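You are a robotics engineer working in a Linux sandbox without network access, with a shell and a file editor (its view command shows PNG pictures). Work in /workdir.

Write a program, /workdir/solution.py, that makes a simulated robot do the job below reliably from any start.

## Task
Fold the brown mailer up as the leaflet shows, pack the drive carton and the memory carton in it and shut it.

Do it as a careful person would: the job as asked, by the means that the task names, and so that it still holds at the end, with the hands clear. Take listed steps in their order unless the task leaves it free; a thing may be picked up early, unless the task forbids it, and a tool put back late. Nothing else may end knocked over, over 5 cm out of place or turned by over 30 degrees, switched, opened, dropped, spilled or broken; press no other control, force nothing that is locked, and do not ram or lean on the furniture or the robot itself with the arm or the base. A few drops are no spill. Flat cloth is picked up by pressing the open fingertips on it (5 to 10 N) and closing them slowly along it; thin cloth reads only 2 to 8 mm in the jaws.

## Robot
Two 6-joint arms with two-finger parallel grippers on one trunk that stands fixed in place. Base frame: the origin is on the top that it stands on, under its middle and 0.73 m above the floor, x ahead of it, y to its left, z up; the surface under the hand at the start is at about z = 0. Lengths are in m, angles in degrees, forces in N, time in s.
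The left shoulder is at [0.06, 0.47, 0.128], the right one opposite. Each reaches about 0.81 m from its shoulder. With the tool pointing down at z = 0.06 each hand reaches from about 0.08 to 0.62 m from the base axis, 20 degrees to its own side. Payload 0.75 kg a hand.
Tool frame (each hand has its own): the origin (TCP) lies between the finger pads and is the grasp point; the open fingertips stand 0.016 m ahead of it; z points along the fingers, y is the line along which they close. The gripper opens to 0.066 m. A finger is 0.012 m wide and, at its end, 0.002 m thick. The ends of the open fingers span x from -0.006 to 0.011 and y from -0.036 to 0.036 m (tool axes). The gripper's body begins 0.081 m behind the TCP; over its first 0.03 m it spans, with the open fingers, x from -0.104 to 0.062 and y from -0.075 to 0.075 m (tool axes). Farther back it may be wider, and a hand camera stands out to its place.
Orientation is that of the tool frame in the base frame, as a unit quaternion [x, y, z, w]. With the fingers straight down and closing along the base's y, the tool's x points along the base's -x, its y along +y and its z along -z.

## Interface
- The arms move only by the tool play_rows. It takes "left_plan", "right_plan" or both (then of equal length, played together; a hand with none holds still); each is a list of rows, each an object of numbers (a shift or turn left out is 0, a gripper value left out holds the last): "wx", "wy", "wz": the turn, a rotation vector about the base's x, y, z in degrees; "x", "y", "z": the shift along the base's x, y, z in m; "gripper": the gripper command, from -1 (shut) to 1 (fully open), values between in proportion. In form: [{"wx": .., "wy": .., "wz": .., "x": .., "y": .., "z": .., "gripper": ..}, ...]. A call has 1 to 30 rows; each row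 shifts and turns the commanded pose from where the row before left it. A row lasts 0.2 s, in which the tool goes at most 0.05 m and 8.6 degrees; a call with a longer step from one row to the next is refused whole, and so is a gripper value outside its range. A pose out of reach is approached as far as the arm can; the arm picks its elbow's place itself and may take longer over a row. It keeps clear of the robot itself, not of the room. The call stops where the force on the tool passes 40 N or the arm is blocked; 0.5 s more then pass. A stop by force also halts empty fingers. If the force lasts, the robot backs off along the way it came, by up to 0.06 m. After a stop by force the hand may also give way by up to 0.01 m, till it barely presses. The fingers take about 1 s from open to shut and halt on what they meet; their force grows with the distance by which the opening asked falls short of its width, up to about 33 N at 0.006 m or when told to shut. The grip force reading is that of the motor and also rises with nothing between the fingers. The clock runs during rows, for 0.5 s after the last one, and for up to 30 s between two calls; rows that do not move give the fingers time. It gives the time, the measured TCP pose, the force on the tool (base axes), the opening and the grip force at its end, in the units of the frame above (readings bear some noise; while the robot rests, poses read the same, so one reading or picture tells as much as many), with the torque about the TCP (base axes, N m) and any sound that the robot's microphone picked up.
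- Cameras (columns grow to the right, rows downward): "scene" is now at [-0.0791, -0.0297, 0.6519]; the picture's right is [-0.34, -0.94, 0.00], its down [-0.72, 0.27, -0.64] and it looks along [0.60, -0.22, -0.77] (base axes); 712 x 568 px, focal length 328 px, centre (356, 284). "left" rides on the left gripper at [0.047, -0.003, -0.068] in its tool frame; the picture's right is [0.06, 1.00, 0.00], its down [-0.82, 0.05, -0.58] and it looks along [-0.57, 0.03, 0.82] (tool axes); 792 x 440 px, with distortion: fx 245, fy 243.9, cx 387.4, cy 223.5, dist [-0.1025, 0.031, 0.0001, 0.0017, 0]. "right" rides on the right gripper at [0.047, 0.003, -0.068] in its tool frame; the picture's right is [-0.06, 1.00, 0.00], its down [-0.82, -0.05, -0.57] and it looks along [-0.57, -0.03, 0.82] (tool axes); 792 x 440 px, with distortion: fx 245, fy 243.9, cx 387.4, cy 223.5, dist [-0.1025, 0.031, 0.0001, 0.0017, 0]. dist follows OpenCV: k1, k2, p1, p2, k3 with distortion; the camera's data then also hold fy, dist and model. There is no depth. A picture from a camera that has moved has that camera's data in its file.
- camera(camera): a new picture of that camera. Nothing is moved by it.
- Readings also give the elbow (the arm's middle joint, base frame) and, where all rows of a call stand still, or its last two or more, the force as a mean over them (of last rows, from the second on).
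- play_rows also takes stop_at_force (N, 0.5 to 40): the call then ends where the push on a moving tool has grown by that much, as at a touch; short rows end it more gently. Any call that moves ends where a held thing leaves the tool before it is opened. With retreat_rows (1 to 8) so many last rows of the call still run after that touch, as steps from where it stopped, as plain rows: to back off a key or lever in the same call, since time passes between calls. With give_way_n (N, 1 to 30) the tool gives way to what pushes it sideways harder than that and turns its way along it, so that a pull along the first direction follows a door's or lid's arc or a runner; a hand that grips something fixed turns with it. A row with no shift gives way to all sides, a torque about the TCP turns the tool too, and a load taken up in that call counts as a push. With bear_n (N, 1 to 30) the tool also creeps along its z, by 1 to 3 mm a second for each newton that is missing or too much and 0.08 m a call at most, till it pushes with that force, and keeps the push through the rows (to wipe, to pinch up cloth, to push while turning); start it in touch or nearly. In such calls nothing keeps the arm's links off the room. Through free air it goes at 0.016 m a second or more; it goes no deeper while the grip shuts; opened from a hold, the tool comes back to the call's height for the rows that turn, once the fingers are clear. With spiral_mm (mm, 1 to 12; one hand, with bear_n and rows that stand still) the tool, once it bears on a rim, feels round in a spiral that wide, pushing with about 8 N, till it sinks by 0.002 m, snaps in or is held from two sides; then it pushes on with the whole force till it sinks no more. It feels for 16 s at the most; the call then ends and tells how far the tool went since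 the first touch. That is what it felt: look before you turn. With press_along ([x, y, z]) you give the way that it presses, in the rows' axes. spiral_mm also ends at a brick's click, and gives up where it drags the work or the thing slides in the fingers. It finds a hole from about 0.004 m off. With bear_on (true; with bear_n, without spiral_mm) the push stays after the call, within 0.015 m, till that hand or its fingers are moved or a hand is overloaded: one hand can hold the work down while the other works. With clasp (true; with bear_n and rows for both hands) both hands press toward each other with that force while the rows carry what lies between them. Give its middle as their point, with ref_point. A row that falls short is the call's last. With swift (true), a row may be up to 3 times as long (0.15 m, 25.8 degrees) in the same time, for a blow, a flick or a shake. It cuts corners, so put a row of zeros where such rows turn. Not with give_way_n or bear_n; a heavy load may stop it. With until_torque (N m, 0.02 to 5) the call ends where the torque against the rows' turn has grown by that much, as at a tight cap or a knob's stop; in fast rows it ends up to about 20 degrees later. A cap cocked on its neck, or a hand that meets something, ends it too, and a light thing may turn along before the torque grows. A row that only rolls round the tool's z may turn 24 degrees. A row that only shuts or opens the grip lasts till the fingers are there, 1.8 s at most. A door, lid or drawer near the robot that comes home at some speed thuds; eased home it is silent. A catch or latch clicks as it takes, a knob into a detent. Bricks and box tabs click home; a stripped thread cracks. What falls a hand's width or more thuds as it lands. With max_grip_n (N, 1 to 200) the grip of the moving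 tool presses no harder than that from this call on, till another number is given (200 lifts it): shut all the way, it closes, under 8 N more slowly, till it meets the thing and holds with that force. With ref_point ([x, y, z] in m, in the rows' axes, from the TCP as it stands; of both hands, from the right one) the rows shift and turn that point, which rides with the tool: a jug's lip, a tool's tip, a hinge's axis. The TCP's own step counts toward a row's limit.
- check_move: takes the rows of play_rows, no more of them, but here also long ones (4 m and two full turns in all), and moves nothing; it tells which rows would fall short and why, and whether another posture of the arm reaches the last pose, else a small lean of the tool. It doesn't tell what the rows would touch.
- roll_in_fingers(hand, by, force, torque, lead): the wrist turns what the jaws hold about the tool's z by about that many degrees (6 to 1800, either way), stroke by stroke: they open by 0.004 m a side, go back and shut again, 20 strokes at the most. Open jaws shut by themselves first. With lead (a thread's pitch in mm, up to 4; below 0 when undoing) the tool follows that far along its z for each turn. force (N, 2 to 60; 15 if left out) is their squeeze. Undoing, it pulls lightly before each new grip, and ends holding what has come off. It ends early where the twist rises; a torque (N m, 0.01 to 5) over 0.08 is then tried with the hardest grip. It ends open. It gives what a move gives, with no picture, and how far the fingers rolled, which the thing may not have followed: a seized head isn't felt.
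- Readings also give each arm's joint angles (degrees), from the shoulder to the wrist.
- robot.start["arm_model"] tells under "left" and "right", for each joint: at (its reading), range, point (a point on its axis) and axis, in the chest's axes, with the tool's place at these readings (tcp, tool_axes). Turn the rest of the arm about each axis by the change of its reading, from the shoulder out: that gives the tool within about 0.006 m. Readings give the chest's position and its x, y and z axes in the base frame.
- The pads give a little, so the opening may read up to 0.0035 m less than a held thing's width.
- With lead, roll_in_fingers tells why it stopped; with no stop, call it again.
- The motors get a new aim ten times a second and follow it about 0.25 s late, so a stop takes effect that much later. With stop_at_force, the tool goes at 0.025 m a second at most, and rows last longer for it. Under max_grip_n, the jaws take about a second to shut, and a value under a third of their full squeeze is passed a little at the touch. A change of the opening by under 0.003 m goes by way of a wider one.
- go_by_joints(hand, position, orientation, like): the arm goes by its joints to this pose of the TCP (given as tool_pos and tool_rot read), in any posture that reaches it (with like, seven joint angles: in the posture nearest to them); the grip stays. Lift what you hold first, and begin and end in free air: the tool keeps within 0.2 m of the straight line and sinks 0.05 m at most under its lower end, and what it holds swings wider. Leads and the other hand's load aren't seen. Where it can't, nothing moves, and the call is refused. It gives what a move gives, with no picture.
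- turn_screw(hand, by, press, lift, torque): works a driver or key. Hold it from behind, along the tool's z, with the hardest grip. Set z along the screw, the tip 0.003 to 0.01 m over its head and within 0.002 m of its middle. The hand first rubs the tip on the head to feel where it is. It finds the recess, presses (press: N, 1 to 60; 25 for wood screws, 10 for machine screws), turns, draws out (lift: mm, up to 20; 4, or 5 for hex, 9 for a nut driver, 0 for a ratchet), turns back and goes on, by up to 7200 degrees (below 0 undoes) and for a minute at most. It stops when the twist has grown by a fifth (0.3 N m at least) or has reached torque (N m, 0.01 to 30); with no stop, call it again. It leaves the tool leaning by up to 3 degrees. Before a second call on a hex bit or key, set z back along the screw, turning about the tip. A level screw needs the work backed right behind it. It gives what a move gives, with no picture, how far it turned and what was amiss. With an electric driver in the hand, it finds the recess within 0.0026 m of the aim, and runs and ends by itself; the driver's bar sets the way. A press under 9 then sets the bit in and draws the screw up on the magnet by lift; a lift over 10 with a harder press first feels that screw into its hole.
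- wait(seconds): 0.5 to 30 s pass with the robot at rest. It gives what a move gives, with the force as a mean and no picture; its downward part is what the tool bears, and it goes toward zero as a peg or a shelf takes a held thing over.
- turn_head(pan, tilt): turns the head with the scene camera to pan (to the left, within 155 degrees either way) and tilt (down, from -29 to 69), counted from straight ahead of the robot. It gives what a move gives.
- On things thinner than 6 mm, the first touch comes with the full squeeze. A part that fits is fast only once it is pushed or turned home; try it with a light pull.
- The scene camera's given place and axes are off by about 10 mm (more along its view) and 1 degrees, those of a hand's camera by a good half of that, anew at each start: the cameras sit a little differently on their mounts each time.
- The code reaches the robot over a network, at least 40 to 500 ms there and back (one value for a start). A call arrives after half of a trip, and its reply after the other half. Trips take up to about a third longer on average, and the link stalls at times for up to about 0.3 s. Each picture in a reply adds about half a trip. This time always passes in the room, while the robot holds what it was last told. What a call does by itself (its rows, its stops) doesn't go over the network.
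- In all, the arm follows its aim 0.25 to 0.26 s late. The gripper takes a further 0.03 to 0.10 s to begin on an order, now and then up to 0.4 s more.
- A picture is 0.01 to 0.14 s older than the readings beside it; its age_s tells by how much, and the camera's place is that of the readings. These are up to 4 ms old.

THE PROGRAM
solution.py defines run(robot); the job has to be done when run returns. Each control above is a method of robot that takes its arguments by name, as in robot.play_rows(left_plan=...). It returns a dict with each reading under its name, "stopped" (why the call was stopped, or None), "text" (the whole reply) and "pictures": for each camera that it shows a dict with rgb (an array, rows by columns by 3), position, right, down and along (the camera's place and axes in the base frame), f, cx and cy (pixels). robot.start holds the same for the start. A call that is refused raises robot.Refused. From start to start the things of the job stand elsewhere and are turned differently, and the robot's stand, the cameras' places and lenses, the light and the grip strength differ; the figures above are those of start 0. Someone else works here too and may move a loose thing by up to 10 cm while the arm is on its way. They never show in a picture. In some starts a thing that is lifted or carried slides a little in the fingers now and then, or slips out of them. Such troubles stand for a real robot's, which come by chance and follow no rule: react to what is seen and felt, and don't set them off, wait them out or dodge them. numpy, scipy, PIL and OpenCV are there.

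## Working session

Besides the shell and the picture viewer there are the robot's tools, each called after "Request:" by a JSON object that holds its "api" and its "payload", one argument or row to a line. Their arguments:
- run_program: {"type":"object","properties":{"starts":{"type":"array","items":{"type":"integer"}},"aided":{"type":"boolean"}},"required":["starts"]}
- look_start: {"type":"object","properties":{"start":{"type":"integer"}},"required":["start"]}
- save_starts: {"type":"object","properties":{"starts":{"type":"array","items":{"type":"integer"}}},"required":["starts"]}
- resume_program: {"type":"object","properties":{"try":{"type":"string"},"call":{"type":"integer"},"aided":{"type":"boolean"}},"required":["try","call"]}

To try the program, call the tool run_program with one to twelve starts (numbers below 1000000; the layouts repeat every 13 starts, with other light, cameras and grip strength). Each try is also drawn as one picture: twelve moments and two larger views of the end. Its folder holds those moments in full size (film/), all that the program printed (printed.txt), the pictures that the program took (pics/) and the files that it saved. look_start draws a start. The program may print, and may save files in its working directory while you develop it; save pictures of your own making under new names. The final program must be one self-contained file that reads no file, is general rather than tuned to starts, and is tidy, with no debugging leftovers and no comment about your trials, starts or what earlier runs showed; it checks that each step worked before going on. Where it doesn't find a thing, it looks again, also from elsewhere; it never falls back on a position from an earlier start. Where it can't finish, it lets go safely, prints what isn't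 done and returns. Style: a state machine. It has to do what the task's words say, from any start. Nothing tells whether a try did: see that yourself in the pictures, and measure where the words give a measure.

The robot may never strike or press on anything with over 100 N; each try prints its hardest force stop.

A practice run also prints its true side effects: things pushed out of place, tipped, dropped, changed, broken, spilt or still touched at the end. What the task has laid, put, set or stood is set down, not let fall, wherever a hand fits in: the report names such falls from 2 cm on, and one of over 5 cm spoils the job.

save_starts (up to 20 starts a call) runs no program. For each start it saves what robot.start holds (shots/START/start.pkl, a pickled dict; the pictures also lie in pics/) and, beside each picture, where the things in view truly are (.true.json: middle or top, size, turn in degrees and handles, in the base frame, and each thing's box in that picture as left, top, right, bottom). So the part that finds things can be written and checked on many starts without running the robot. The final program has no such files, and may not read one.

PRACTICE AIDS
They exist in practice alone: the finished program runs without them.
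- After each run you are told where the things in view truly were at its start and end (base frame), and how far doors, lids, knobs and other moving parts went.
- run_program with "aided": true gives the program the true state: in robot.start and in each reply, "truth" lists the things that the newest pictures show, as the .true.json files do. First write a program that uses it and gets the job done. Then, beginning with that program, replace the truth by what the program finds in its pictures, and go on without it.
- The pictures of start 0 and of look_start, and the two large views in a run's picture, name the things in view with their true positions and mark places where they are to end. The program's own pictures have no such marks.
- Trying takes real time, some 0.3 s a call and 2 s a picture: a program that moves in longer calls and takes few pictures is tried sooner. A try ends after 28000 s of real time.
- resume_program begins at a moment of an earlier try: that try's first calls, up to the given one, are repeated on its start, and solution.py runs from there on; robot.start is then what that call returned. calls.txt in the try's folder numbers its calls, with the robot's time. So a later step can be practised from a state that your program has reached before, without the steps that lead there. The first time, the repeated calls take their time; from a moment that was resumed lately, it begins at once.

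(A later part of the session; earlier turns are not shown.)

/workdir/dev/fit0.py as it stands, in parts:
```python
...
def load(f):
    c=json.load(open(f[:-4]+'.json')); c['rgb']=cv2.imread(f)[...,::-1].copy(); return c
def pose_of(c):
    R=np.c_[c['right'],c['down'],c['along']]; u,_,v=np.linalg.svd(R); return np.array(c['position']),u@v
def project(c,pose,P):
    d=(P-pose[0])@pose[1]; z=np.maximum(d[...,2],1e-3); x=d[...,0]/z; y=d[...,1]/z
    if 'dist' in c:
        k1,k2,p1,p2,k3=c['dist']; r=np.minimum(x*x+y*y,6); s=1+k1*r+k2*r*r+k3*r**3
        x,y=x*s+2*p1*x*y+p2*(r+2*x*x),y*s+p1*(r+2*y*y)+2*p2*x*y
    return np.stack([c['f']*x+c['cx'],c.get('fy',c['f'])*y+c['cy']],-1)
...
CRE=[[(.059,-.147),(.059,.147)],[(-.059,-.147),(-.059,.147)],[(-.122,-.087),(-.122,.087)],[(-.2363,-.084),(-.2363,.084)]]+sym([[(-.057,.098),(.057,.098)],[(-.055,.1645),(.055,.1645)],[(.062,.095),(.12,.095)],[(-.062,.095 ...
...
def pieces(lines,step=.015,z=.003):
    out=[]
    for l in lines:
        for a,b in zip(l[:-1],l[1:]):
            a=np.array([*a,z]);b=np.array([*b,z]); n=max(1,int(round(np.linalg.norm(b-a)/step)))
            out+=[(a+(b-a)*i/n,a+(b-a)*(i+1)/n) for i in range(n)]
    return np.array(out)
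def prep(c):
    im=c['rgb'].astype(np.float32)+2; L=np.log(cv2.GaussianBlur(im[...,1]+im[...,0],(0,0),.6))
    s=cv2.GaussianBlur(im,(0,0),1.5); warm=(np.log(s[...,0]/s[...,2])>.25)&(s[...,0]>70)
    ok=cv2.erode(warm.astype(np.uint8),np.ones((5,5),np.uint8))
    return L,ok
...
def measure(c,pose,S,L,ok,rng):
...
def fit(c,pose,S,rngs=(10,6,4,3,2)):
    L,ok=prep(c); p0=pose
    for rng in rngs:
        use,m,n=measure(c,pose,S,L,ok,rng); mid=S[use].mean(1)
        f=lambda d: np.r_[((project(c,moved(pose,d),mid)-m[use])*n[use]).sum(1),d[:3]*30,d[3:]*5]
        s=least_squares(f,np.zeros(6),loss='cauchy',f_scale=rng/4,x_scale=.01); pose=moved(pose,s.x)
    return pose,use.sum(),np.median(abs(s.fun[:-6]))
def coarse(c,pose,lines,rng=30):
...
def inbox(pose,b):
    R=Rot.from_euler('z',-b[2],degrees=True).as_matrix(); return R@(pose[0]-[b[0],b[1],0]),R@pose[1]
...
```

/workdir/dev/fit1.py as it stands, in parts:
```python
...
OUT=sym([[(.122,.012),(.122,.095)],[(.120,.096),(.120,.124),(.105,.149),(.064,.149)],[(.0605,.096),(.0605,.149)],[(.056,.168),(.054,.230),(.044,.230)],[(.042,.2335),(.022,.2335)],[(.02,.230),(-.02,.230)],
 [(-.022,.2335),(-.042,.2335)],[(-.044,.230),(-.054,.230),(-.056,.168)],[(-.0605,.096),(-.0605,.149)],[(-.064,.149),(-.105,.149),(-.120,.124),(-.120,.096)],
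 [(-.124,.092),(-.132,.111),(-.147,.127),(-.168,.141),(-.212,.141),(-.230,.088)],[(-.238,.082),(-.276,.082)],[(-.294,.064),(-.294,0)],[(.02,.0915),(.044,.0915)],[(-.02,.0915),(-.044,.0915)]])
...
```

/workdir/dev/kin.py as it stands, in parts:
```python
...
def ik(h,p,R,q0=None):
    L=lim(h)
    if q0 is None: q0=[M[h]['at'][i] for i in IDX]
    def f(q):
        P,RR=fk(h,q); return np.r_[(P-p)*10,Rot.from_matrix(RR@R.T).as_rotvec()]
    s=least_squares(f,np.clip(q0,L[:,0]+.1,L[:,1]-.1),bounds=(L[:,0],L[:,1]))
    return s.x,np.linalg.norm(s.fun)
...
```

View /workdir/pics/a.png

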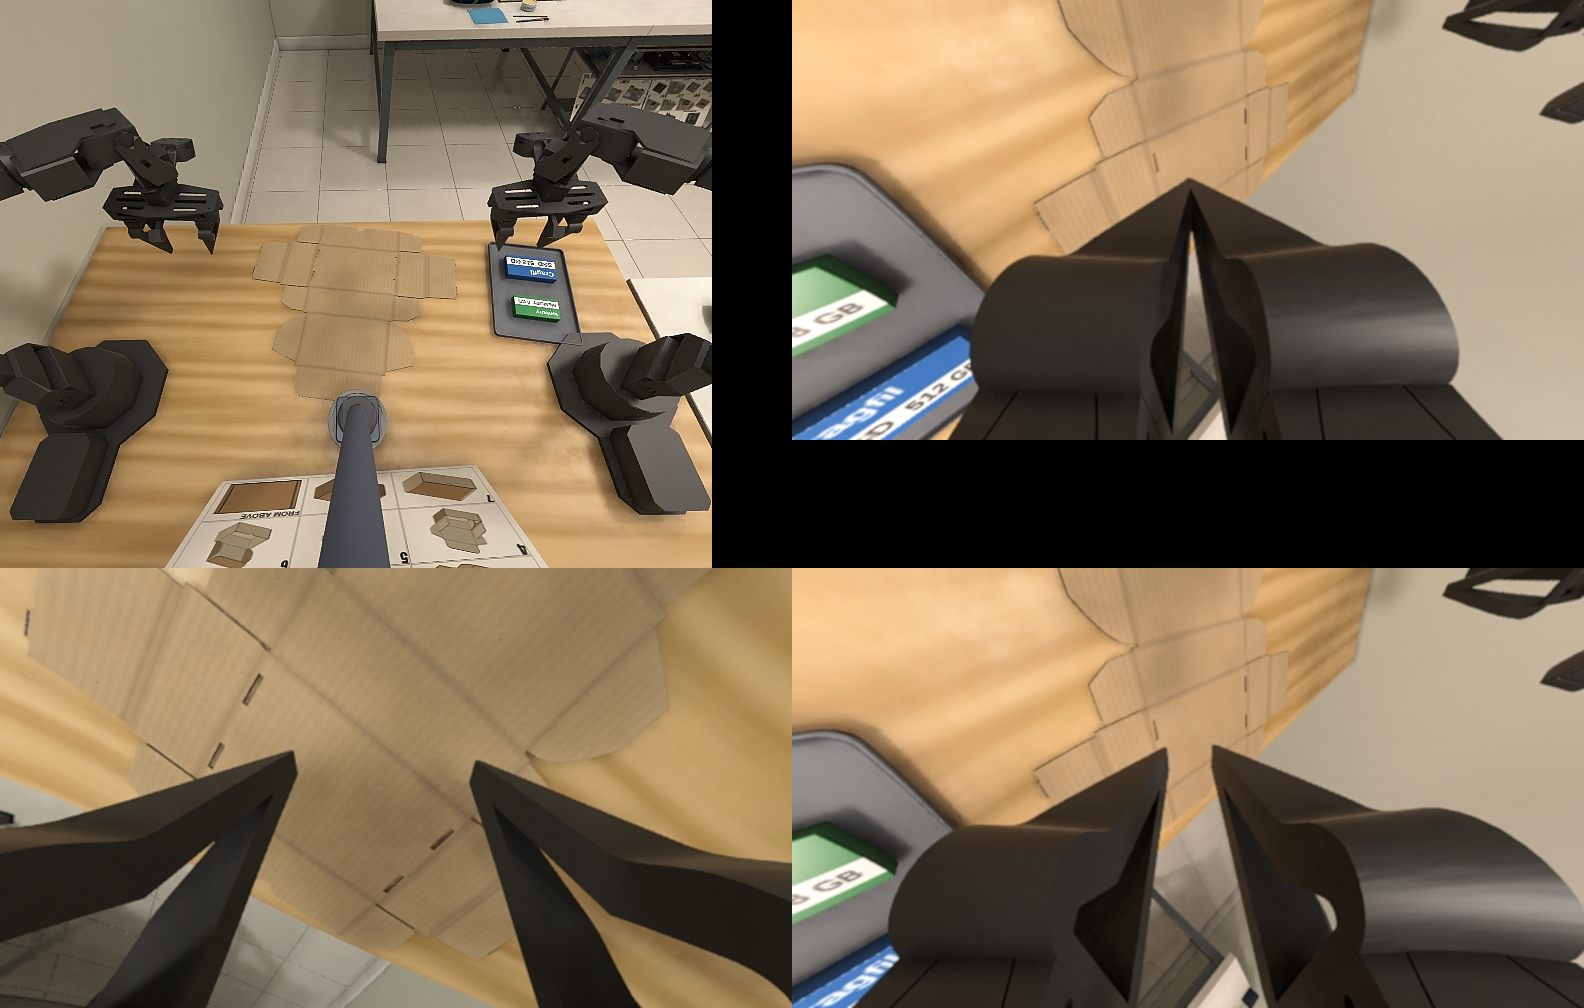

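```bash
cd /workdir/dev; cat > cal1.py <<'E'
from fit1 import *
import sys,kin
S=pieces(CRE+OUT)
for run,b in (('011_start8',(.331,.002,-7.7)),('011_start10',(.331,.054,-2.5))):
    recs=pickle.load(open(f'../runs/{run}/recs.pkl','rb')); out=[]
    fs=[f for f in sorted(glob.glob(f'../runs/{run}/pics/*.png')) if '/000_' not in f]
    pics=[r for r in recs if r[0]=='pic']
    print(len(fs),len(pics))
    fs=fs[-len(pics):]
    for f,r in zip(fs,pics):
        c=load(f); h=f.split('_')[-1][:-4]; p0=inbox(pose_of(c),b)
        p,k,e=fit(c,coarse(c,p0,CRE+OUT,45),S)
        out.append((f,h,r[1],p0,p,k,e))
        print(f[-14:],k,round(e,2),((p[0]-p0[0])*1e3).round(1),np.degrees(Rot.from_matrix(p[1]@p0[1].T).as_rotvec()).round(1))
    pickle.dump(out,open(f'cal_{run}.pkl','wb'))
E
time python3 cal1.py | head -90
```

```text
81 81
/003_scene.png 190 0.19 [  7.2  -2.4 -12.9] [ 0.7 -0.4 -0.7]
s/005_left.png 49 0.45 [ 5.  23.9 -6.1] [-0.5  1.4 -3.9]
s/007_left.png 48 0.25 [19.5 83.3  3.1] [-2.9  4.3 -9.8]
s/010_left.png 54 0.33 [ 7.2 68.6  6.2] [-1.6  3.3 -6.8]
s/012_left.png 55 0.26 [19.2 64.1 12.6] [-1.9  5.6 -6.6]
s/014_left.png 136 0.44 [-0.5  0.8 -5. ] [ 0.1  1.8 -2. ]
s/017_left.png 82 0.46 [15.8 29.2  3.1] [-0.   4.2 -2.9]
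s/019_left.png 93 0.4 [ 5.7  8.4 -4.3] [ 1.6  1.7 -2.2]
s/022_left.png 113 0.35 [ 1.1  4.7 -7.6] [ 2.   1.1 -0.8]
s/024_left.png 106 0.36 [ 1.   4.8 -7.7] [ 2.1  1.1 -0.9]
s/026_left.png 98 0.39 [ 1.   2.3 -5.8] [ 2.   1.3 -1.7]
s/029_left.png 103 0.47 [ 1.6  6.1 -6.3] [ 1.2  1.5 -1.8]
s/031_left.png 49 0.21 [-12.3  55.3  17.1] [ 1.   2.7 -2.9]
s/033_left.png 50 0.29 [ 8.8 55.9  0.7] [-1.5  3.6 -4.8]
s/036_left.png 50 0.31 [-34.1   2.9  10.1] [ 2.4 -1.8 -0.3]
s/038_left.png 103 0.44 [ 0.8  7.5 -8.1] [ 1.5  0.8 -1.4]
s/040_left.png 95 0.33 [ 0.6  6.5 -7.5] [ 1.5  0.7 -1. ]
s/042_left.png 81 0.35 [ 1.   6.7 -7. ] [ 1.2  0.9 -1.2]
s/045_left.png 48 0.43 [-0.3 37.2  3.6] [-0.7  2.  -2.1]
s/047_left.png 41 0.46 [-2.5 35.3  3.4] [-0.4  1.8 -2.2]
s/049_left.png 72 0.28 [-2.  -1.2 -4.6] [ 1.1  1.  -2.4]
s/051_left.png 75 0.24 [-1.8 -0.6 -4.8] [ 0.9  1.  -2.4]
s/054_left.png 63 0.3 [-15.1   1.7   7. ] [ 0.8  0.4 -1.8]
s/056_left.png 65 0.33 [ 0.6 14.5 -3.5] [-2.3  1.2 -1.4]
s/058_left.png 65 0.37 [-21.    3.1   5.2] [ 0.2 -1.3 -2.2]
s/060_left.png 95 0.34 [ 0.3  3.  -2.8] [ 1.6  1.4 -1.9]
s/063_left.png 92 0.34 [6.  1.2 6.8] [ 3.3  2.4 -0.5]
s/065_left.png 85 0.22 [ 2.4  0.1 -4.1] [ 0.7  1.5 -2.5]
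s/067_left.png 50 0.36 [-29.1  15.1   2.5] [0.6 0.1 1. ]
s/070_left.png 115 0.39 [ 4.4  2.2 -8.2] [ 3.2  0.4 -0.1]
s/072_left.png 67 0.48 [  5.2  21.9 -11. ] [-1.5  1.2 -4.7]
s/074_left.png 65 0.5 [  7.   27.2 -13.5] [-2.1  1.  -5.4]
s/077_left.png 42 0.29 [16.5  6.  12.2] [ 1.9  6.4 -0.9]
s/079_left.png 83 0.36 [ 1.4  4.  -6.8] [ 0.8  1.9 -1.4]
s/082_left.png 89 0.44 [ 3.4 -2.3 -1.2] [ 4.1  1.3 -1.3]
s/084_left.png 87 0.28 [ 4.  12.3 -6.2] [ 1.   1.3 -1.2]
s/087_left.png 113 0.44 [ 2.2  3.8 -9.4] [ 2.5  0.7 -1. ]
s/089_left.png 75 0.34 [-4.7  4.9 -9. ] [ 2.3 -1.  -1. ]
s/091_left.png 83 0.37 [ 0.4  1.4 -9.9] [ 3.1  0.2 -0.8]
s/094_left.png 62 0.37 [ 2.4 13.7 -8. ] [ 0.2  0.9 -1.1]
s/096_left.png 113 0.47 [ 2.2  3.9 -9.3] [ 2.5  0.7 -1. ]
/100_right.png 135 0.3 [ 6.1 -5.6 -1.5] [-0.2 -1.3  2.1]
/103_right.png 104 0.34 [ 2.4 -2.4  0.5] [-1.7 -1.3  2.1]
/105_right.png 104 0.42 [ 1.7 -4.3 -0.9] [-1.2 -1.5  2.1]
/107_right.png 114 0.28 [-0.1 -5.1 -3.1] [-1.  -1.7  2. ]
/109_right.png 139 0.28 [ 1.3 -5.6 -2.3] [ 0.2 -1.5  2.1]
/112_right.png 147 0.48 [-1.8 -4.6  0.3] [ 0.4 -0.9  2.3]
/114_right.png 129 0.3 [ 3.4 -6.1 -2.4] [ 0.4 -1.2  2. ]
/116_right.png 107 0.34 [ 3.3 -5.6 -1.2] [ 0.1 -1.2  2.1]
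/119_right.png 104 0.37 [ 4.5 -4.8 -3.3] [ 0.4 -1.   2.3]
/121_right.png 106 0.27 [ 3.6 -5.3 -0.9] [ 0.1 -1.1  2.1]
/123_right.png 117 0.29 [ 3.8 -5.5 -0.4] [-1.  -1.2  2.3]
/125_right.png 120 0.29 [ 3.  -5.4 -0.2] [-1.  -1.3  2.3]
/127_right.png 99 0.36 [ 3.2 -6.7 -0. ] [-0.8 -0.8  2.4]
/130_right.png 68 0.35 [ 0.4 -7.   2.5] [0.1 0.1 2.6]
/132_right.png 79 0.42 [ 0.7 -6.7  1.6] [-0.2  0.1  2.5]
/135_right.png 102 0.44 [-0.3 -5.9 -0.4] [-0.8 -0.7  2.5]
/137_right.png 119 0.35 [ 5.  -6.  -5.6] [ 1.2 -0.8  2. ]
/140_right.png 115 0.4 [-0.3 -6.1 -0.8] [-0.1 -0.9  2.5]
/142_right.png 105 0.35 [-0.3 -6.7 -1.2] [-0.1 -1.   2.5]
/144_right.png 104 0.27 [-0.6 -6.1 -1.4] [-0.2 -1.1  2.5]
/146_right.png 101 0.33 [ 3.3 -5.7  0.8] [-1.3 -0.9  2.3]
/149_right.png 137 0.41 [ 0.1 -3.3 -0.9] [-0.9 -0.6  2.5]
/151_right.png 137 0.39 [ 0.  -3.3 -0.6] [-1.  -0.6  2.5]
/153_right.png 146 0.33 [ 0.2 -4.2 -1.2] [-0.8 -0.8  2.5]
/155_right.png 145 0.36 [-0.5 -4.5 -0.9] [-0.8 -0.9  2.5]
/157_right.png 96 0.35 [ 2.7 -6.  -1. ] [-0.8 -1.1  2.5]
/160_right.png 96 0.37 [ 2.9 -6.1 -0.9] [-0.8 -1.   2.5]
/162_right.png 127 0.29 [ 6.1 -5.2 -1.3] [-0.1 -1.2  2.1]
/164_right.png 141 0.29 [-1.8 -3.1 -3.8] [-1.8 -1.9  1.7]
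/166_right.png 132 0.23 [-2.2 -2.8 -3.5] [-1.8 -1.8  1.7]
/169_right.png 79 0.27 [-0.  -7.3  1.2] [-0.  -0.2  2.4]
/171_right.png 101 0.37 [-0.4 -4.9 -2.8] [-0.4 -0.5  2.6]
/173_right.png 52 0.39 [  0.2 -11.   -0.9] [ 1.8 -0.1  2.7]
/175_right.png 42 0.56 [-13.6 -19.    6. ] [ 4.  -4.8  2.1]
/178_right.png 114 0.37 [ 3.9 -7.3 -1.3] [ 0.2 -0.1  2.4]
/180_right.png 134 0.31 [-0.3 -4.6 -3.6] [-1.4 -1.8  1.8]
/182_right.png 124 0.32 [-0.2 -4.5 -4.3] [-1.4 -1.8  1.8]
/184_right.png 111 0.26 [-0.5 -4.4 -3.2] [-1.5 -1.8  1.7]
/187_right.png 109 0.28 [-0.6 -4.3 -3. ] [-1.5 -1.8  1.7]
/189_right.png 130 0.33 [-0.1 -4.5 -4.1] [-1.4 -1.8  1.8]
81 81
/003_scene.png 187 0.21 [ 12.8  -2.3 -15.6] [ 0.6 -0.3  0.1]
s/005_left.png 93 0.34 [-5.3  1.8 -2.4] [-1.3 -1.1 -1.8]
s/007_left.png 82 0.27 [-4.5 -1.  -1.8] [-0.4 -1.8 -1.5]
s/009_left.png 86 0.45 [-2.1  7.4 -7.6] [-2.8 -1.4 -1.8]
s/012_left.png 98 0.56 [-2.3  7.1 -6.6] [-2.6 -1.4 -1.8]
s/014_left.png 116 0.37 [-4.4 -0.2 -2.6] [-0.9 -1.6 -0.9]
s/017_left.png 101 0.34 [-3.8 -0.5 -3.5] [-1.2 -1.9 -1.1]Exception ignored on flushing sys.stdout:
BrokenPipeError: [Errno 32] Broken pipe

real	1m48.205s
user	1m41.937s
sys	0m6.514s
```

```bash
cd /workdir/dev; cat > cal2.py <<'E'
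from fit1 import *
import sys,kin
S=pieces(CRE+OUT)
run=sys.argv[1]; b={'011_start8':(.331,.002,-7.7),'011_start10':(.331,.054,-2.5)}[run]
recs=pickle.load(open(f'../runs/{run}/recs.pkl','rb'))
fs=[f for f in sorted(glob.glob(f'../runs/{run}/pics/*.png')) if '/000_' not in f]
pics=[r for r in recs if r[0]=='pic']
res={}
for h in ('left','right'):
    V=[]
    for f,r in zip(fs,pics):
        if not f.endswith(h+'.png'): continue
        c=load(f); rr=r[1]; L,ok=prep(c); del c['rgb']
        tp=np.array(rr[h+'_tool_pos']); tR=Rot.from_quat(rr[h+'_tool_rot']).as_matrix(); q=np.array(rr[h+'_joint angles'])[kin.IDX]
        P,R,pts=kin.fk(h,q,True); 
        ax=[]
        for k in range(6):
            d=np.zeros(6); d[k]=.01; ax.append(Rot.from_matrix(kin.fk(h,q+d)[1]@R.T).as_rotvec()/np.radians(.01))
        V.append(dict(f=f,c=c,L=L,ok=ok,tp=tp,tR=tR,q=q,ax=np.array(ax),pts=np.array(pts),cam=pose_of(c)))
    V=V[:37]
    def cam(v,x):
        p,R=v['cam']; p=p+v['tR']@x[6:9]; R=Rot.from_rotvec(v['tR']@x[9:12]).as_matrix()@R
        for k in range(5,-1,-1):
            Q=Rot.from_rotvec(v['ax'][k]*x[k]).as_matrix(); p=v['pts'][k]+Q@(p-v['pts'][k]); R=Q@R
        return inbox((p,R),b)
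    # seed by best views
    F=[]
    for v in V:
        c=load(v['f']); p0=inbox(v['cam'],b); p,k,e=fit(c,coarse(c,p0,CRE+OUT,45),S); F.append((k,p))
    order=np.argsort([-f[0] for f in F])[:14]
    sig=np.r_[[.02]*6,[.004]*3,[.015]*3]
    def f(x): return np.r_[np.concatenate([np.r_[(cam(V[i],x)[0]-F[i][1][0])/.002,Rot.from_matrix(cam(V[i],x)[1]@F[i][1][1].T).as_rotvec()/.01] for i in order]),x/sig]
    x=least_squares(f,np.zeros(12),loss='cauchy',x_scale=.01).x
    for rng in (6,4,3):
        M=[]
        for v in V:
            use,m,n=measure(v['c'],cam(v,x),S,v['L'],v['ok'],rng); M.append((S[use].mean(1),m[use],n[use]))
        g=lambda x: np.r_[np.concatenate([((project(v['c'],cam(v,x),a)-m)*n).sum(1) for v,(a,m,n) in zip(V,M)]),x/sig]
        s=least_squares(g,x,loss='cauchy',f_scale=rng/4,x_scale=.01); x=s.x
    print(h,np.degrees(x[:6]).round(2),(x[6:9]*1e3).round(1),np.degrees(x[9:]).round(2),np.median(abs(s.fun)),len(s.fun))
    out=[]
    for v in V:
        c=load(v['f']); p0=cam(v,x); p,k,e=fit(c,p0,S,(4,3,2,2))
        out.append((v['q'],v['tp'],v['tR'],v['ax'],v['pts'],v['cam'],p,k,e,v['f']))
        print(v['f'][-13:-4],k,round(e,2),((p[0]-p0[0])*1e3).round(1),np.degrees(Rot.from_matrix(p[1]@p0[1].T).as_rotvec()).round(1),v['q'].round())
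    res[h]=(x,out)
pickle.dump(res,open(f'cal2_{run}.pkl','wb'))
E
(python3 cal2.py 011_start10 > /tmp/c10.txt &  python3 cal2.py 011_start8 > /tmp/c8.txt; wait); cat /tmp/c8.txt; grep -E "^(left|right)" /tmp/c10.txt
```

```text
Traceback (most recent call last):
  File "/workdir/dev/cal2.py", line 14, in <module>
    tp=np.array(rr[h+'_tool_pos']); tR=Rot.from_quat(rr[h+'_tool_rot']).as_matrix(); q=np.array(rr[h+'_joint angles'])[kin.IDX]
                ~~^^^^^^^^^^^^^^^
KeyError: 'left_tool_pos'
Traceback (most recent call last):
  File "/workdir/dev/cal2.py", line 14, in <module>
    tp=np.array(rr[h+'_tool_pos']); tR=Rot.from_quat(rr[h+'_tool_rot']).as_matrix(); q=np.array(rr[h+'_joint angles'])[kin.IDX]
                ~~^^^^^^^^^^^^^^^
KeyError: 'left_tool_pos'
```

```bash
cd /workdir/dev; python3 - <<'E'
import pickle
recs=pickle.load(open('../runs/011_start8/recs.pkl','rb'))
for r in recs[3:6]: print(r[0],r[1],{k:list(v) for k,v in r[2].items()})
E
sed -i "s/^pics=\[r for r in recs if r\[0\]=='pic'\]/pics=[(0,[x for x in recs[:i] if x[0]!='pic'][-1][1],r[1]) for i,r in enumerate(recs) if r[0]=='pic']/" cal2.py; head -12 ../runs/011_start8/calls.txt | cut -c1-200
```

```text
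rows {'stopped': None, 'text': "clock: 5.4\nleft_tool_pos: [0.2342, 0.1146, 0.0924]\nleft_tool_rot: [0.14, 0.976, -0.05, -0.161]\nleft_wrist_force: [-7.4, 11.3, 0.0]\nleft_ft_torque: [0.28, 0.1, -0.14]\nleft_opening: 0.0659\nleft_grasp_force: 0.0\nleft_joint angles: [55.2, 16.9, 0.0, 96.1, 18.0, 76.5, 33.0]\nleft_elbow: [0.1411, 0.3511, 0.395]\nright_tool_pos: [0.2488, -0.2723, 0.2]\nright_tool_rot: [-0.001, 1.0, -0.001, 0.002]\nright_wrist_force: [-1.7, -1.5, 2.9]\nright_ft_torque: [-0.23, 0.39, -0.02]\nright_opening: 0.0661\nright_grasp_force: 0.1\nright_joint angles: [46.5, -15.9, 0.0, 112.3, -0.2, 83.6, 46.4]\nright_elbow: [0.0447, -0.4884, 0.4326]\nleft joints allow a turn about the tool's z of: [200.0, -140.0]\nchest position: [-0.0, -0.0, 0.1279]\nchest axes: [[1.0, 0.0, 0.0], [0.0, 1.0, 0.0], [0.0, 0.0, 1.0]]\nhead pan, tilt: [-0.1, 59.9]", 'clock': 5.4, 'left_tool_pos': [0.2342, 0.1146, 0.0924], 'left_tool_rot': [0.14, 0.976, -0.05, -0.161], 'left_wrist_force': [-7.4, 11.3, 0.0], 'left_ft_torque': [0.28, 0.1, -0.14], 'left_opening': 0.0659, 'left_grasp_force': 0.0, 'left_joint angles': [55.2, 16.9, 0.0, 96.1, 18.0, 76.5, 33.0], 'left_elbow': [0.1411, 0.3511, 0.395], 'right_tool_pos': [0.2488, -0.2723, 0.2], 'right_tool_rot': [-0.001, 1.0, -0.001, 0.002], 'right_wrist_force': [-1.7, -1.5, 2.9], 'right_ft_torque': [-0.23, 0.39, -0.02], 'right_opening': 0.0661, 'right_grasp_force': 0.1, 'right_joint angles': [46.5, -15.9, 0.0, 112.3, -0.2, 83.6, 46.4], 'right_elbow': [0.0447, -0.4884, 0.4326], "left joints allow a turn about the tool's z of": [200.0, -140.0], 'chest position': [-0.0, -0.0, 0.1279], 'chest axes': [[1.0, 0.0, 0.0], [0.0, 1.0, 0.0], [0.0, 0.0, 1.0]], 'head pan, tilt': [-0.1, 59.9]} {}
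pic {'stopped': None, 'text': 'taken', 'taken': ''} {'left': ['position', 'right', 'down', 'along', 'f', 'cx', 'cy', 'fy', 'dist', 'model', 'age_s']}
rows {'stopped': None, 'text': "clock: 7.9\nleft_tool_pos: [0.2119, 0.0923, 0.0964]\nleft_tool_rot: [0.199, 0.963, -0.183, 0.026]\nleft_wrist_force: [8.3, -11.8, -1.6]\nleft_ft_torque: [0.21, 0.24, -0.07]\nleft_opening: 0.0659\nleft_grasp_force: 0.0\nleft_joint angles: [62.9, 3.7, 0.0, 114.4, 15.4, 44.6, 30.2]\nleft_elbow: [0.0959, 0.4, 0.4219]\nright_tool_pos: [0.2488, -0.2722, 0.1997]\nright_tool_rot: [-0.001, 1.0, -0.001, 0.002]\nright_wrist_force: [-1.7, -2.3, 3.4]\nright_ft_torque: [-0.18, 0.34, -0.01]\nright_opening: 0.0661\nright_grasp_force: 0.1\nright_joint angles: [46.5, -15.9, 0.0, 112.3, -0.2, 83.6, 46.4]\nright_elbow: [0.0447, -0.4884, 0.4326]\nleft joints allow a turn about the tool's z of: [200.0, -140.0]\nchest position: [-0.0, -0.0, 0.1279]\nchest axes: [[1.0, 0.0, 0.0], [0.0, 1.0, 0.0], [0.0, 0.0, 1.0]]\nhead pan, tilt: [-0.1, 59.9]", 'clock': 7.9, 'left_tool_pos': [0.2119, 0.0923, 0.0964], 'left_tool_rot': [0.199, 0.963, -0.183, 0.026], 'left_wrist_force': [8.3, -11.8, -1.6], 'left_ft_torque': [0.21, 0.24, -0.07], 'left_opening': 0.0659, 'left_grasp_force': 0.0, 'left_joint angles': [62.9, 3.7, 0.0, 114.4, 15.4, 44.6, 30.2], 'left_elbow': [0.0959, 0.4, 0.4219], 'right_tool_pos': [0.2488, -0.2722, 0.1997], 'right_tool_rot': [-0.001, 1.0, -0.001, 0.002], 'right_wrist_force': [-1.7, -2.3, 3.4], 'right_ft_torque': [-0.18, 0.34, -0.01], 'right_opening': 0.0661, 'right_grasp_force': 0.1, 'right_joint angles': [46.5, -15.9, 0.0, 112.3, -0.2, 83.6, 46.4], 'right_elbow': [0.0447, -0.4884, 0.4326], "left joints allow a turn about the tool's z of": [200.0, -140.0], 'chest position': [-0.0, -0.0, 0.1279], 'chest axes':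 [[1.0, 0.0, 0.0], [0.0, 1.0, 0.0], [0.0, 0.0, 1.0]], 'head pan, tilt': [-0.1, 59.9]} {}
1 1.4 s turn_head
2 3.4 s play_rows
3 3.6 s camera
4 5.4 s play_rows
5 5.5 s camera
6 7.9 s play_rows
7 8.0 s camera
8 9.0 s play_rows
9 9.1 s camera
10 10.0 s play_rows
11 10.2 s camera
12 12.5 s play_rows
```

```bash
cd /workdir/dev; (python3 cal2.py 011_start10 > /tmp/c10.txt &  python3 cal2.py 011_start8 > /tmp/c8.txt; wait); cat /tmp/c8.txt; grep -E "^(left|right)" /tmp/c10.txt
```

```text
left [ -0.32   0.66  -0.68  -1.06   2.32 -14.84] [ -3.3 -10.8   4.6] [ -0.08   0.44 -14.48] 0.7376606601771938 3839
/005_left 90 0.26 [0.6 0.6 0.4] [ 0.1 -0.1  0. ] [55. 17. 96. 18. 76. 33.]
/007_left 97 0.24 [ 0.2 -0.1 -0.2] [ 0.5 -0.   0.1] [ 63.   4. 114.  15.  45.  30.]
/010_left 99 0.22 [-0.1 -0.6  0.1] [0.5 0.  0. ] [ 62.   1. 113.  15.  49.  31.]
/012_left 98 0.28 [ 0.7 -0.2 -0.6] [ 0.3  0.1 -0.1] [ 62.   1. 110.  14.  51.  31.]
/014_left 125 0.36 [ 0.8 -2.3  0.4] [-0.1  0.2 -0. ] [ 32.   9. 109.  43.  72.  45.]
/017_left 112 0.25 [ 0.9 -1.4  0.5] [0.5 0.2 0.1] [ 57.   2. 103.  32.  73.   2.]
/019_left 107 0.29 [ 0.6 -0.9  0.2] [0.4 0.2 0.1] [ 57.   1. 108.  32.  69.  -2.]
/022_left 111 0.33 [-0.1 -0.3 -0. ] [ 0.  -0.1 -0.1] [54. 18. 78. 16. 86. 89.]
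/024_left 105 0.35 [-0.2 -0.3 -0.2] [ 0.1 -0.1 -0.1] [54. 18. 79. 16. 85. 89.]
/026_left 104 0.46 [0.2 0.8 0.5] [-0.2  0.1  0. ] [50. 29. 74. 34. 80. 39.]
/029_left 99 0.45 [1.2 2.1 0.8] [-0.5  0.3 -0.1] [50. 31. 71. 34. 81. 39.]
/031_left 87 0.29 [ 0.6  0.1 -0.4] [-0.1  0.1 -0.1] [ 52.  12. 104.  15.  54.   8.]
/033_left 86 0.29 [1.3 0.3 0.1] [-0.1  0.2 -0.2] [ 50.  13. 102.  16.  54.   5.]
/036_left 86 0.42 [ 0.1  1.2 -1.4] [-0.2 -0.1 -0.3] [ 60.   9. 102.   0.  52.  60.]
/038_left 98 0.37 [-1.1  0.1 -0.4] [ 0.  -0.3  0. ] [61. 21. 84. 16. 69. 84.]
/040_left 96 0.33 [-0.6  0.1  0.2] [-0.  -0.2  0. ] [59. 26. 78. 17. 72. 84.]
/042_left 92 0.3 [-1.  -0.2  0.4] [-0.  -0.2  0.1] [59. 26. 77. 17. 72. 84.]
/045_left 82 0.24 [-0.6 -0.5  0.2] [ 0.  -0.3  0.1] [59. 30. 73. 17. 72. 84.]
/047_left 74 0.26 [-0.4 -0.7  0.7] [ 0.1 -0.1  0.1] [59. 33. 71. 17. 72. 84.]
/049_left 72 0.29 [-0.7 -2.   0.8] [ 0.6 -0.2  0. ] [ 52.  14. 109.  57.  60.  36.]
/051_left 75 0.24 [-0.4 -1.1  0.4] [ 0.4 -0.1 -0. ] [ 51.  14. 108.  58.  60.  35.]
/054_left 89 0.32 [ 0.3 -1.9 -0. ] [0.2 0.2 0.1] [50. 17. 95. 25. 58. 76.]
/056_left 94 0.38 [-0.  -1.6  0.2] [ 0.2 -0.   0.1] [52. 19. 90. 24. 60. 79.]
/058_left 93 0.38 [ 0.5 -2.   0.1] [0.3 0.2 0.1] [54. 21. 88. 23. 60. 82.]
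/060_left 93 0.33 [ 0.7 -1.2  2.2] [ 0.3 -0.1 -0.1] [44. 25. 83. 38. 96. 36.]
/063_left 113 0.26 [ 0.1 -0.6 -1.2] [ 0.6 -0.2 -0. ] [ 73.   5. 100.   7.  67.  60.]
/065_left 84 0.17 [ 0.7 -0.6  0.5] [ 0.1  0.2 -0. ] [ 44.   2. 124.  56.  36. -34.]
/067_left 83 0.18 [ 1.1 -0.5  0.3] [0.1 0.3 0. ] [ 46.   4. 124.  59.  34. -35.]
/070_left 112 0.44 [-1.3  5.1 -1.3] [-0.6 -0.4 -0.6] [ 72.  12.  82.  -3.  81. 102.]
/072_left 103 0.26 [ 0.1 -1.4  0.3] [0.4 0.1 0.2] [ 54.  -2. 124.  41.  51.  32.]
/074_left 103 0.3 [ 0.6 -1.2  0.5] [0.4 0.2 0.2] [ 53.  -5. 127.  42.  51.  31.]
/077_left 47 0.23 [2.  1.9 0.6] [-0.6  0.4 -0.9] [63. 15. 96. -8. 67. 99.]
/079_left 82 0.39 [ 0.5 -1.9 -0.3] [-0.1 -0.1  0. ] [39. 16. 95. 25. 69. 43.]
/082_left 80 0.25 [ 0.9 -2.6  2.1] [ 0.8  0.2 -0.2] [54. 23. 79. 20. 74. 12.]
/084_left 90 0.41 [ 1.7  1.5 -1.3] [-0.6  0.4 -0.3] [53. 23. 76. 20. 78. 12.]
/087_left 111 0.46 [ 0.5 -1.2 -0.7] [ 0.4  0.1 -0.3] [ 67.  22.  80.  14.  77. 113.]
/089_left 94 0.46 [-0.6 -1.9 -1.2] [ 0.7 -0.2 -0.2] [ 67.  22.  80.  14.  77. 113.]
right [-0.18  0.08 -0.12 -0.45  0.82 -2.44] [ 0.1 -2.1 -0.4] [ 0.61 -0.5   0.25] 0.4879798119981946 4426
100_right 135 0.29 [ 2.5 -1.3 -0.1] [0.1 0.3 0.2] [ 50. -13. 126.  30.  50. -10.]
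103_right 102 0.34 [1.1 3.4 2.9] [-1.   0.2  0.1] [51.  9. 98. 31. 56. 33.]
105_right 104 0.42 [0.3 1.4 1.5] [-0.4  0.1  0.1] [ 54.   9. 100.  31.  52.  35.]
107_right 113 0.28 [-0.4  0.2 -0.6] [-0.  -0.1  0. ] [ 59.  -2. 117.  34.  42.  46.]
109_right 139 0.28 [ 0.7 -0.4 -0.1] [-0.   0.1  0. ] [ 49.  -1. 119.  53.  63.  18.]
112_right 144 0.54 [ 0.5  1.6 -0.7] [-0.1  0.2  0.1] [26. 25. 94. 48. 89. 47.]
114_right 129 0.3 [ 0.9 -0.8 -0.4] [0.2 0.2 0.1] [35. 10. 98. 39. 80. -3.]
116_right 105 0.34 [ 0.2 -0.6  0.1] [0.1 0.  0. ] [ 32.  11. 104.  32.  67. -20.]
119_right 104 0.38 [ 1.4  0.3 -2. ] [0.4 0.2 0.3] [ 35.  15. 100.  32.  67. -17.]
121_right 106 0.25 [ 0.5 -0.2  0.3] [0.  0.  0.1] [ 33.  14. 100.  30.  70. -16.]
123_right 119 0.29 [ 0.3 -0.  -0.3] [-0.1 -0.1  0.1] [70.  9. 99.  9. 70. 48.]
125_right 120 0.3 [-0.6  0.1 -0.2] [-0.2 -0.2  0.1] [70. 10. 96.  9. 72. 48.]
127_right 99 0.36 [ 0.6 -0.5  0.1] [0.1 0.1 0.1] [55. 13. 92. 11. 74. 42.]
130_right 68 0.36 [-0.1 -1.4  0.7] [ 0.5 -0.1  0.1] [ 56.  40.  61.  22. 102.  88.]
132_right 80 0.41 [ 0.  -1.1 -0.1] [ 0.3 -0.   0.1] [ 56.  45.  50.  23. 108.  91.]
135_right 101 0.43 [-0.2  0.  -0.1] [ 0.  -0.1  0. ] [57. 26. 75. 22. 79. 82.]
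137_right 118 0.34 [ 1.6 -1.  -3.4] [0.5 0.5 0.2] [40. 30. 74. 42. 92. -5.]
140_right 115 0.42 [ 0.2 -0.1 -0.1] [0.1 0.1 0.1] [50. 21. 82. 39. 80. 71.]
142_right 105 0.35 [ 0.1 -0.8 -0.4] [0.1 0.1 0.1] [52. 21. 80. 38. 80. 74.]
144_right 103 0.26 [-0.3 -0.2 -0.6] [ 0.  -0.1  0.1] [54. 21. 79. 38. 80. 76.]
146_right 101 0.35 [ 0.1 -0.   0.1] [-0.1 -0.1  0.1] [71. 18. 81.  2. 84. 62.]
149_right 134 0.39 [2.1 2.1 0.3] [-0.4  0.4  0. ] [ 46.   1. 108.  38.  66.  72.]
151_right 136 0.38 [2.  2.  0.5] [-0.4  0.4  0. ] [ 47.   1. 108.  38.  65.  73.]
153_right 146 0.34 [ 2.3  0.9 -0.1] [-0.1  0.4  0.1] [ 49.  -3. 109.  38.  65.  76.]
155_right 143 0.35 [1.3 0.7 0.2] [-0.2  0.2  0. ] [ 51.  -2. 111.  39.  60.  74.]
157_right 96 0.35 [ 1.3 -0.1 -0. ] [-0.   0.   0.2] [ 55.  -1. 118.  22.  55.  40.]
160_right 96 0.37 [ 1.4 -0.2 -0.1] [-0.   0.1  0.2] [ 53.  -3. 118.  22.  58.  38.]
162_right 127 0.29 [ 2.4 -1.3  0.1] [0.  0.3 0.2] [ 53. -16. 131.  32.  51. -14.]
164_right 137 0.23 [-0.3  0.4 -0.4] [-0.1 -0.1  0. ] [ 73. -10. 124.   8.  24. 112.]
166_right 131 0.25 [-0.6  0.7 -0. ] [-0.1 -0.1  0. ] [ 72. -10. 125.  11.  22. 109.]
169_right 79 0.26 [-0.3 -1.3  0.3] [ 0.4  0.  -0. ] [ 52.  46.  47.  25. 102.  86.]
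171_right 101 0.36 [ 1.6  0.2 -1.4] [0.2 0.7 0.2] [43. 17. 98. 45. 58. 59.]
173_right 46 0.32 [ 4.1 -2.6 -0.9] [1.1 1.1 0.3] [44. 23. 90. 29. 84. 73.]
175_right 34 0.26 [ 3.9 -2.  -0.7] [0.9 1.  0.4] [44. 23. 93. 29. 82. 72.]
178_right 114 0.38 [ 2.6 -0.8 -1.3] [0.3 0.5 0.1] [ 46.  40.  47.  32. 109.  63.]
180_right 135 0.31 [ 0.3 -0.1 -0.2] [ 0.1 -0.1  0.2] [ 53. -29. 136.  30.  36.  52.]
182_right 123 0.31 [ 0.4  0.1 -0.8] [ 0.1 -0.1  0.2] [ 53. -29. 136.  30.  36.  52.]
left [ 0.29 -0.7   0.74  0.2  -1.71 -1.81] [2.8 3.  2.5] [-0.03  0.23  0.29] 0.6640223813697378 3829
right [-0.97 -0.24 -0.17  2.23  1.08 -6.52] [ 8.9 -1.2 -2.8] [-0.41  0.33 -0.07] 0.4817044990048126 5040
```

```bash
cd /workdir/dev; cat > fr1.py <<'E'
import kin,pickle,numpy as np,sys
from scipy.spatial.transform import Rotation as Rot
np.set_printoptions(precision=2,suppress=True,linewidth=220)
import cv2
D={}
for run in ('011_start8','011_start10'):
  recs=pickle.load(open(f'../runs/{run}/recs.pkl','rb')); rows=[r for r in recs if r[0]=='rows']
  for h in ('left','right'):
    out=[]; prev=None
    for a,b in zip(rows[:-1],rows[1:]):
        c0,c1=a[3][h],b[3][h]   # cmd before call a, cmd after call a
        q=np.array(a[1][h+'_joint angles'])[kin.IDX]
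        if prev is not None and np.linalg.norm(c1[0]-c0[0])>1e-6:
            p=np.array(a[1][h+'_tool_pos']); R=Rot.from_quat(a[1][h+'_tool_rot']).as_matrix()
            qr,_=kin.ik(h,p,R,q); qc,_=kin.ik(h,*c1,q); q0,_=kin.ik(h,*c0,prev)
            out.append((qr,qr-qc,qc-q0,p-c1[0],qr-q))
        prev=q
    D[run,h]=out
pickle.dump(D,open('fr1.pkl','wb'))
for o in D['011_start8','left']: print(o[0].round(),o[1],o[2].round(),(o[3]*1e3).round(1))
print(np.array([o[4] for o in D['011_start8','left']]).mean(0),np.array([o[4] for o in D['011_start8','left']]).std(0))
E
python3 fr1.py; python3 - <<'E'
import json
for t in json.load(open('/workdir/shots/8/pics/000_scene.true.json')) if False else []: print(t)
import glob
f=glob.glob('/workdir/shots/8/**/*scene.true.json',recursive=True)[0]
d=json.load(open(f))
for t in (d if isinstance(d,list) else d['things']): print({k:v for k,v in t.items() if k!='box'})
E
```

```text
[55. 17. 96. 18. 76. 33.] [ 0.12 -0.74  1.14 -0.61 -0.33  0.9 ] [  9.  33. -17.  19.  -7. -14.] [-1.7  4.7 -0.6]
[ 63.   4. 114.  15.  44.  30.] [ 0.46  0.99  0.08 -1.09  0.2   1.46] [  7. -15.  19.  -2. -32.  -4.] [-1.8  1.6 -8.3]
[ 63.   1. 113.  15.  49.  31.] [ 0.68  0.82  1.03 -0.89 -0.44  1.21] [-1. -2. -3. -1.  5.  1.] [ -4.2   3.2 -12.1]
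[ 62.   1. 110.  15.  51.  31.] [ 0.66 -0.18  1.4  -0.76 -0.64  1.21] [-1.  1. -3. -0.  2. -0.] [-4.8  3.8 -7. ]
[ 32.   9. 109.  43.  72.  45.] [ 0.67 -0.99  0.77 -1.19 -0.77  0.5 ] [-29.   9.  -1.  29.  21.  15.] [-3.9  1.5 -0.2]
[ 57.   2. 103.  32.  73.   2.] [ 0.16  0.63  1.24 -0.33 -0.29  1.32] [ 25.  -9.  -6. -12.   0. -43.] [ -2.2   3.5 -11.4]
[ 57.   1. 108.  33.  69.  -2.] [ 0.47  0.71 -0.15 -0.56  0.22  0.96] [-1. -1.  6.  1. -4. -4.] [-1.8 -0.2 -4.7]
[54. 18. 78. 15. 85. 89.] [ 0.67 -0.69  0.78 -1.02  0.25  0.53] [ -3.  18. -31. -17.  16.  91.] [-4.6  3.   0.4]
[54. 18. 79. 16. 85. 89.] [ 0.22  0.63 -0.19 -1.02  0.71  0.47] [ 1. -1.  2.  0. -1.  0.] [ 0.4  2.3 -4.8]
[50. 29. 74. 34. 80. 39.] [ 0.5  -1.    1.46 -1.17 -0.54  0.9 ] [ -5.  12.  -7.  18.  -3. -51.] [-4.2  3.7 -1.2]
[49. 31. 71. 34. 81. 39.] [ 0.33 -1.42  2.22 -0.96 -0.86  0.47] [ 0.  3. -4. -0.  1.  1.] [-4.3  5.2 -0.9]
[ 52.  12. 104.  15.  54.   8.] [ 0.21  0.56  0.75 -0.37  0.23  1.21] [  3. -21.  34. -19. -28. -31.] [-3.9  3.9 -8.8]
[ 50.  13. 102.  15.  54.   5.] [ 0.71 -1.35  2.06 -0.79 -0.44  1.28] [-3.  3. -3.  1.  0. -3.] [-8.7  5.4 -1.2]
[ 60.   9. 102.   0.  52.  60.] [ 0.54  0.83  1.49 -0.94 -0.01  1.05] [ 11.  -6.   0. -15.  -2.  55.] [ -5.2   5.8 -15.5]
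[61. 21. 85. 17. 69. 84.] [ 0.56 -1.05  1.35 -1.51  0.01  0.75] [  0.  14. -17.  17.  17.  25.] [-3.5  6.2  0. ]
[59. 26. 78. 17. 72. 84.] [ 0.93 -0.77  1.19 -1.24  0.32  1.27] [-2.  4. -6. -0.  2. -1.] [-7.5  4.2 -1. ]
[59. 26. 77. 17. 72. 84.] [ 0.45 -0.65  0.91 -1.18  0.51  0.79] [ 1.  0. -1. -0.  0.  1.] [-3.6  5.3 -0.6]
[59. 30. 73. 17. 72. 84.] [ 0.37 -0.67  1.19 -1.15  0.3   0.62] [ 0.  3. -4. -0.  0.  0.] [-3.2  5.8 -1.7]
[59. 33. 71. 17. 72. 84.] [ 0.66 -0.86  1.7  -1.2   0.37  0.9 ] [-0.  3. -3.  0. -0. -1.] [-6.8  6.7 -2.5]
[ 52.  14. 109.  57.  60.  36.] [ 0.73  0.75 -0.14 -1.87 -0.65  2.01] [ -8. -21.  40.  41. -11. -49.] [-2.2  0.6 -9.3]
[ 51.  14. 108.  58.  60.  35.] [ 0.69 -1.17  0.8  -1.7  -0.19  1.91] [-0.  3. -2.  0. -0. -1.] [-6.2  4.4  0.7]
[50. 17. 95. 25. 58. 76.] [ 0.62 -0.88  0.85 -1.55  0.14  1.51] [ -1.   2. -13. -33.  -3.  42.] [-4.6  3.9  0.5]
[52. 19. 90. 23. 60. 79.] [ 0.42 -0.85  0.91 -1.6   0.12  1.48] [ 2.  2. -5. -1.  2.  3.] [-3.  5.  0.]
[54. 21. 88. 23. 60. 82.] [ 0.43 -0.8   0.77 -1.61  0.81  1.38] [ 2.  2. -2. -0. -0.  2.] [-4.2  6.   0.1]
[44. 25. 83. 38. 95. 36.] [ 0.52 -1.57  1.96 -0.87 -1.12  0.58] [ -9.   5.  -6.  14.  37. -45.] [-5.7  3.3  0.3]
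[ 73.   5. 100.   7.  67.  60.] [ 0.63  0.74  0.23 -0.82  0.44  0.81] [ 28. -22.  19. -31. -30.  24.] [-2.6  2.  -7.1]
[ 44.   2. 124.  56.  36. -34.] [ 0.99 -1.37  0.79 -0.53 -0.84  0.99] [-29.  -1.  23.  49. -29. -94.] [-5.9 -0.5  4.4]
[ 46.   4. 124.  59.  34. -35.] [ 0.3  -1.52  1.6   0.05 -0.59  0.52] [ 2.  2. -1.  2. -2. -1.] [-5.6  4.6  1.9]
[ 72.  12.  82.  -3.  81. 102.] [ 0.61 -0.17 -0.44 -1.1   1.65  0.37] [ 26.   7. -40. -60.  45. 138.] [-2.1  3.6  3.4]
[ 54.  -2. 124.  41.  51.  32.] [ 0.89 -0.22  0.09 -2.19  0.01  2.61] [-18. -15.  41.  45. -29. -73.] [-3.3  2.7 -2.5]
[ 53.  -5. 127.  42.  51.  31.] [ 0.69 -0.25  0.19 -1.9   0.19  2.28] [-0. -2.  3.  0. -0. -1.] [-3.3  3.4 -2.5]
[63. 15. 96. -8. 67. 99.] [ 0.7  -0.91  0.99 -1.02  0.66  1.12] [ 10.  21. -32. -51.  16.  69.] [-4.6  5.   2.1]
[39. 16. 95. 25. 69. 43.] [ 0.48 -1.57  1.58 -1.5  -0.42  1.1 ] [-23.   1.  -1.  34.   2. -56.] [-5.1  5.5  1.8]
[53. 23. 79. 21. 74. 12.] [-0.19 -0.9   1.19 -0.09 -0.51  0.61] [ 15.   6. -16.  -6.   6. -31.] [-0.3  3.8  1.1]
[53. 23. 76. 20. 78. 12.] [ 0.3  -0.61  1.09  0.04 -0.29  0.33] [-1. -0. -3. -0.  4.  1.] [-4.5  1.6 -0.7]
[ 67.  22.  80.  14.  77. 113.] [ 0.47  1.63 -0.61 -0.95  1.38  0.72] [ 14.  -4.   6.  -6.  -3. 101.] [ -1.8   1.8 -11. ]
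[ 47. -15. 111.  -0.  85.  48.] [ 0.96  0.8  -1.26 -0.45  1.29  1.12] [-20. -35.  31. -15.   8. -66.] [-1.1 -3.3  2.7]
[ 0.    0.    0.02  0.01 -0.03 -0.  ] [0.04 0.05 0.06 0.07 0.08 0.08]
{'name': 'brown mailer', 'centre': [0.331, 0.002, 0.002], 'size': [0.196, 0.118, 0.003], 'yaw': 82.0, 'tilt': 0, 'foot_top_z': [0.0, 0.003]}
{'name': 'drive carton', 'centre': [0.315, -0.391, 0.013], 'size': [0.104, 0.054, 0.018], 'yaw': 81.0, 'tilt': 0, 'foot_top_z': [0.004, 0.022]}
{'name': 'brown mailer inside', 'top': [0.327, 0.003, 0.003], 'size': [0.152, 0.091], 'yaw': 82.0}
{'name': 'memory carton', 'centre': [0.216, -0.375, 0.013], 'size': [0.088, 0.046, 0.017], 'yaw': 81.0, 'tilt': 0, 'foot_top_z': [0.004, 0.021]}
{'name': 'order tray', 'centre': [0.266, -0.383, 0.006], 'size': [0.17, 0.24, 0.012], 'yaw': 81.0, 'tilt': 0, 'foot_top_z': [0.0, 0.012]}
{'name': 'brown mailer right inner wall', 'centre': [0.357, 0.2, 0.002], 'handles': [[0.36, 0.223, 0.002]], 'moves': 'turns', 'axis': [0.99, -0.13, 0.0], 'pivot': [0.353, 0.169, 0.002], 'now': 0.0, 'shut_open': [90.0, 0.0]}
{'name': 'brown mailer left inner wall', 'centre': [0.304, -0.195, 0.002], 'handles': [[0.301, -0.218, 0.002]], 'moves': 'turns', 'axis': [-0.99, 0.13, 0.0], 'pivot': [0.308, -0.164, 0.002], 'now': 0.0, 'shut_open': [90.0, 0.0]}
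{'name': 'brown mailer left wall top', 'centre': [0.309, -0.161, 0.002], 'moves': 'turns', 'axis': [-0.99, 0.13, 0.0], 'pivot': [0.309, -0.158, 0.002], 'now': 0.0, 'shut_open': [90.0, 0.0]}
{'name': 'brown mailer right wall top', 'centre': [0.353, 0.166, 0.002], 'moves': 'turns', 'axis': [0.99, -0.13, 0.0], 'pivot': [0.352, 0.162, 0.002], 'now': 0.0, 'shut_open': [90.0, 0.0]}
{'name': 'brown mailer left outer wall', 'centre': [0.313, -0.127, 0.002], 'moves': 'turns', 'axis': [-0.99, 0.13, 0.0], 'pivot': [0.318, -0.095, 0.002], 'now': -0.0, 'shut_open': [90.0, 0.0]}
{'name': 'brown mailer right outer wall', 'centre': [0.348, 0.131, 0.002], 'moves': 'turns', 'axis': [0.99, -0.13, 0.0], 'pivot': [0.344, 0.1, 0.002], 'now': -0.0, 'shut_open': [90.0, 0.0]}
{'name': 'brown mailer left front ear', 'centre': [0.403, -0.13, 0.002], 'handles': [[0.396, -0.15, 0.002]], 'moves': 'turns', 'axis': [-0.99, 0.13, 0.0], 'pivot': [0.409, -0.104, 0.002], 'now': -0.0, 'shut_open': [90.0, 0.0]}
{'name': 'brown mailer right front ear', 'centre': [0.435, 0.11, 0.002], 'handles': [[0.434, 0.131, 0.002]], 'moves': 'turns', 'axis': [0.99, -0.13, 0.0], 'pivot': [0.434, 0.084, 0.002], 'now': -0.0, 'shut_open': [90.0, 0.0]}
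{'name': 'brown mailer right back ear', 'centre': [0.259, 0.134, 0.002], 'handles': [[0.265, 0.154, 0.002]], 'moves': 'turns', 'axis': [0.99, -0.13, 0.0], 'pivot': [0.253, 0.108, 0.002], 'now': 0.0, 'shut_open': [90.0, 0.0]}
{'name': 'brown mailer left back ear', 'centre': [0.226, -0.106, 0.002], 'handles': [[0.227, -0.127, 0.002]], 'moves': 'turns', 'axis': [-0.99, 0.13, 0.0], 'pivot': [0.228, -0.08, 0.002], 'now': 0.0, 'shut_open': [90.0, 0.0]}
```

```bash
cd /workdir/dev; python3 - <<'E'
import json,glob
f=glob.glob('/workdir/shots/8/**/*scene.true.json',recursive=True)[0]
d=json.load(open(f))
for t in (d if isinstance(d,list) else d['things'])[15:]: print({k:v for k,v in t.items() if k not in('box','axis','moves')})
E
cat > tips.py <<'E'
import sys,pickle,numpy as np,cv2
from fit0 import *
ims=[]
for s in (0,3,8):
  st=pickle.load(open(f'../shots/{s}/start.pkl','rb'))
  row=[]
  for h in ('left','right'):
    c=st['pictures'][h]; im=c['rgb'][140:240,260:520]; row.append(cv2.resize(im,None,fx=3,fy=3,interpolation=cv2.INTER_CUBIC)[...,::-1])
  ims.append(np.hstack(row))
cv2.imwrite('../pics/a.png',np.vstack(ims))
E
python3 tips.py
```

```text
(no output)
```

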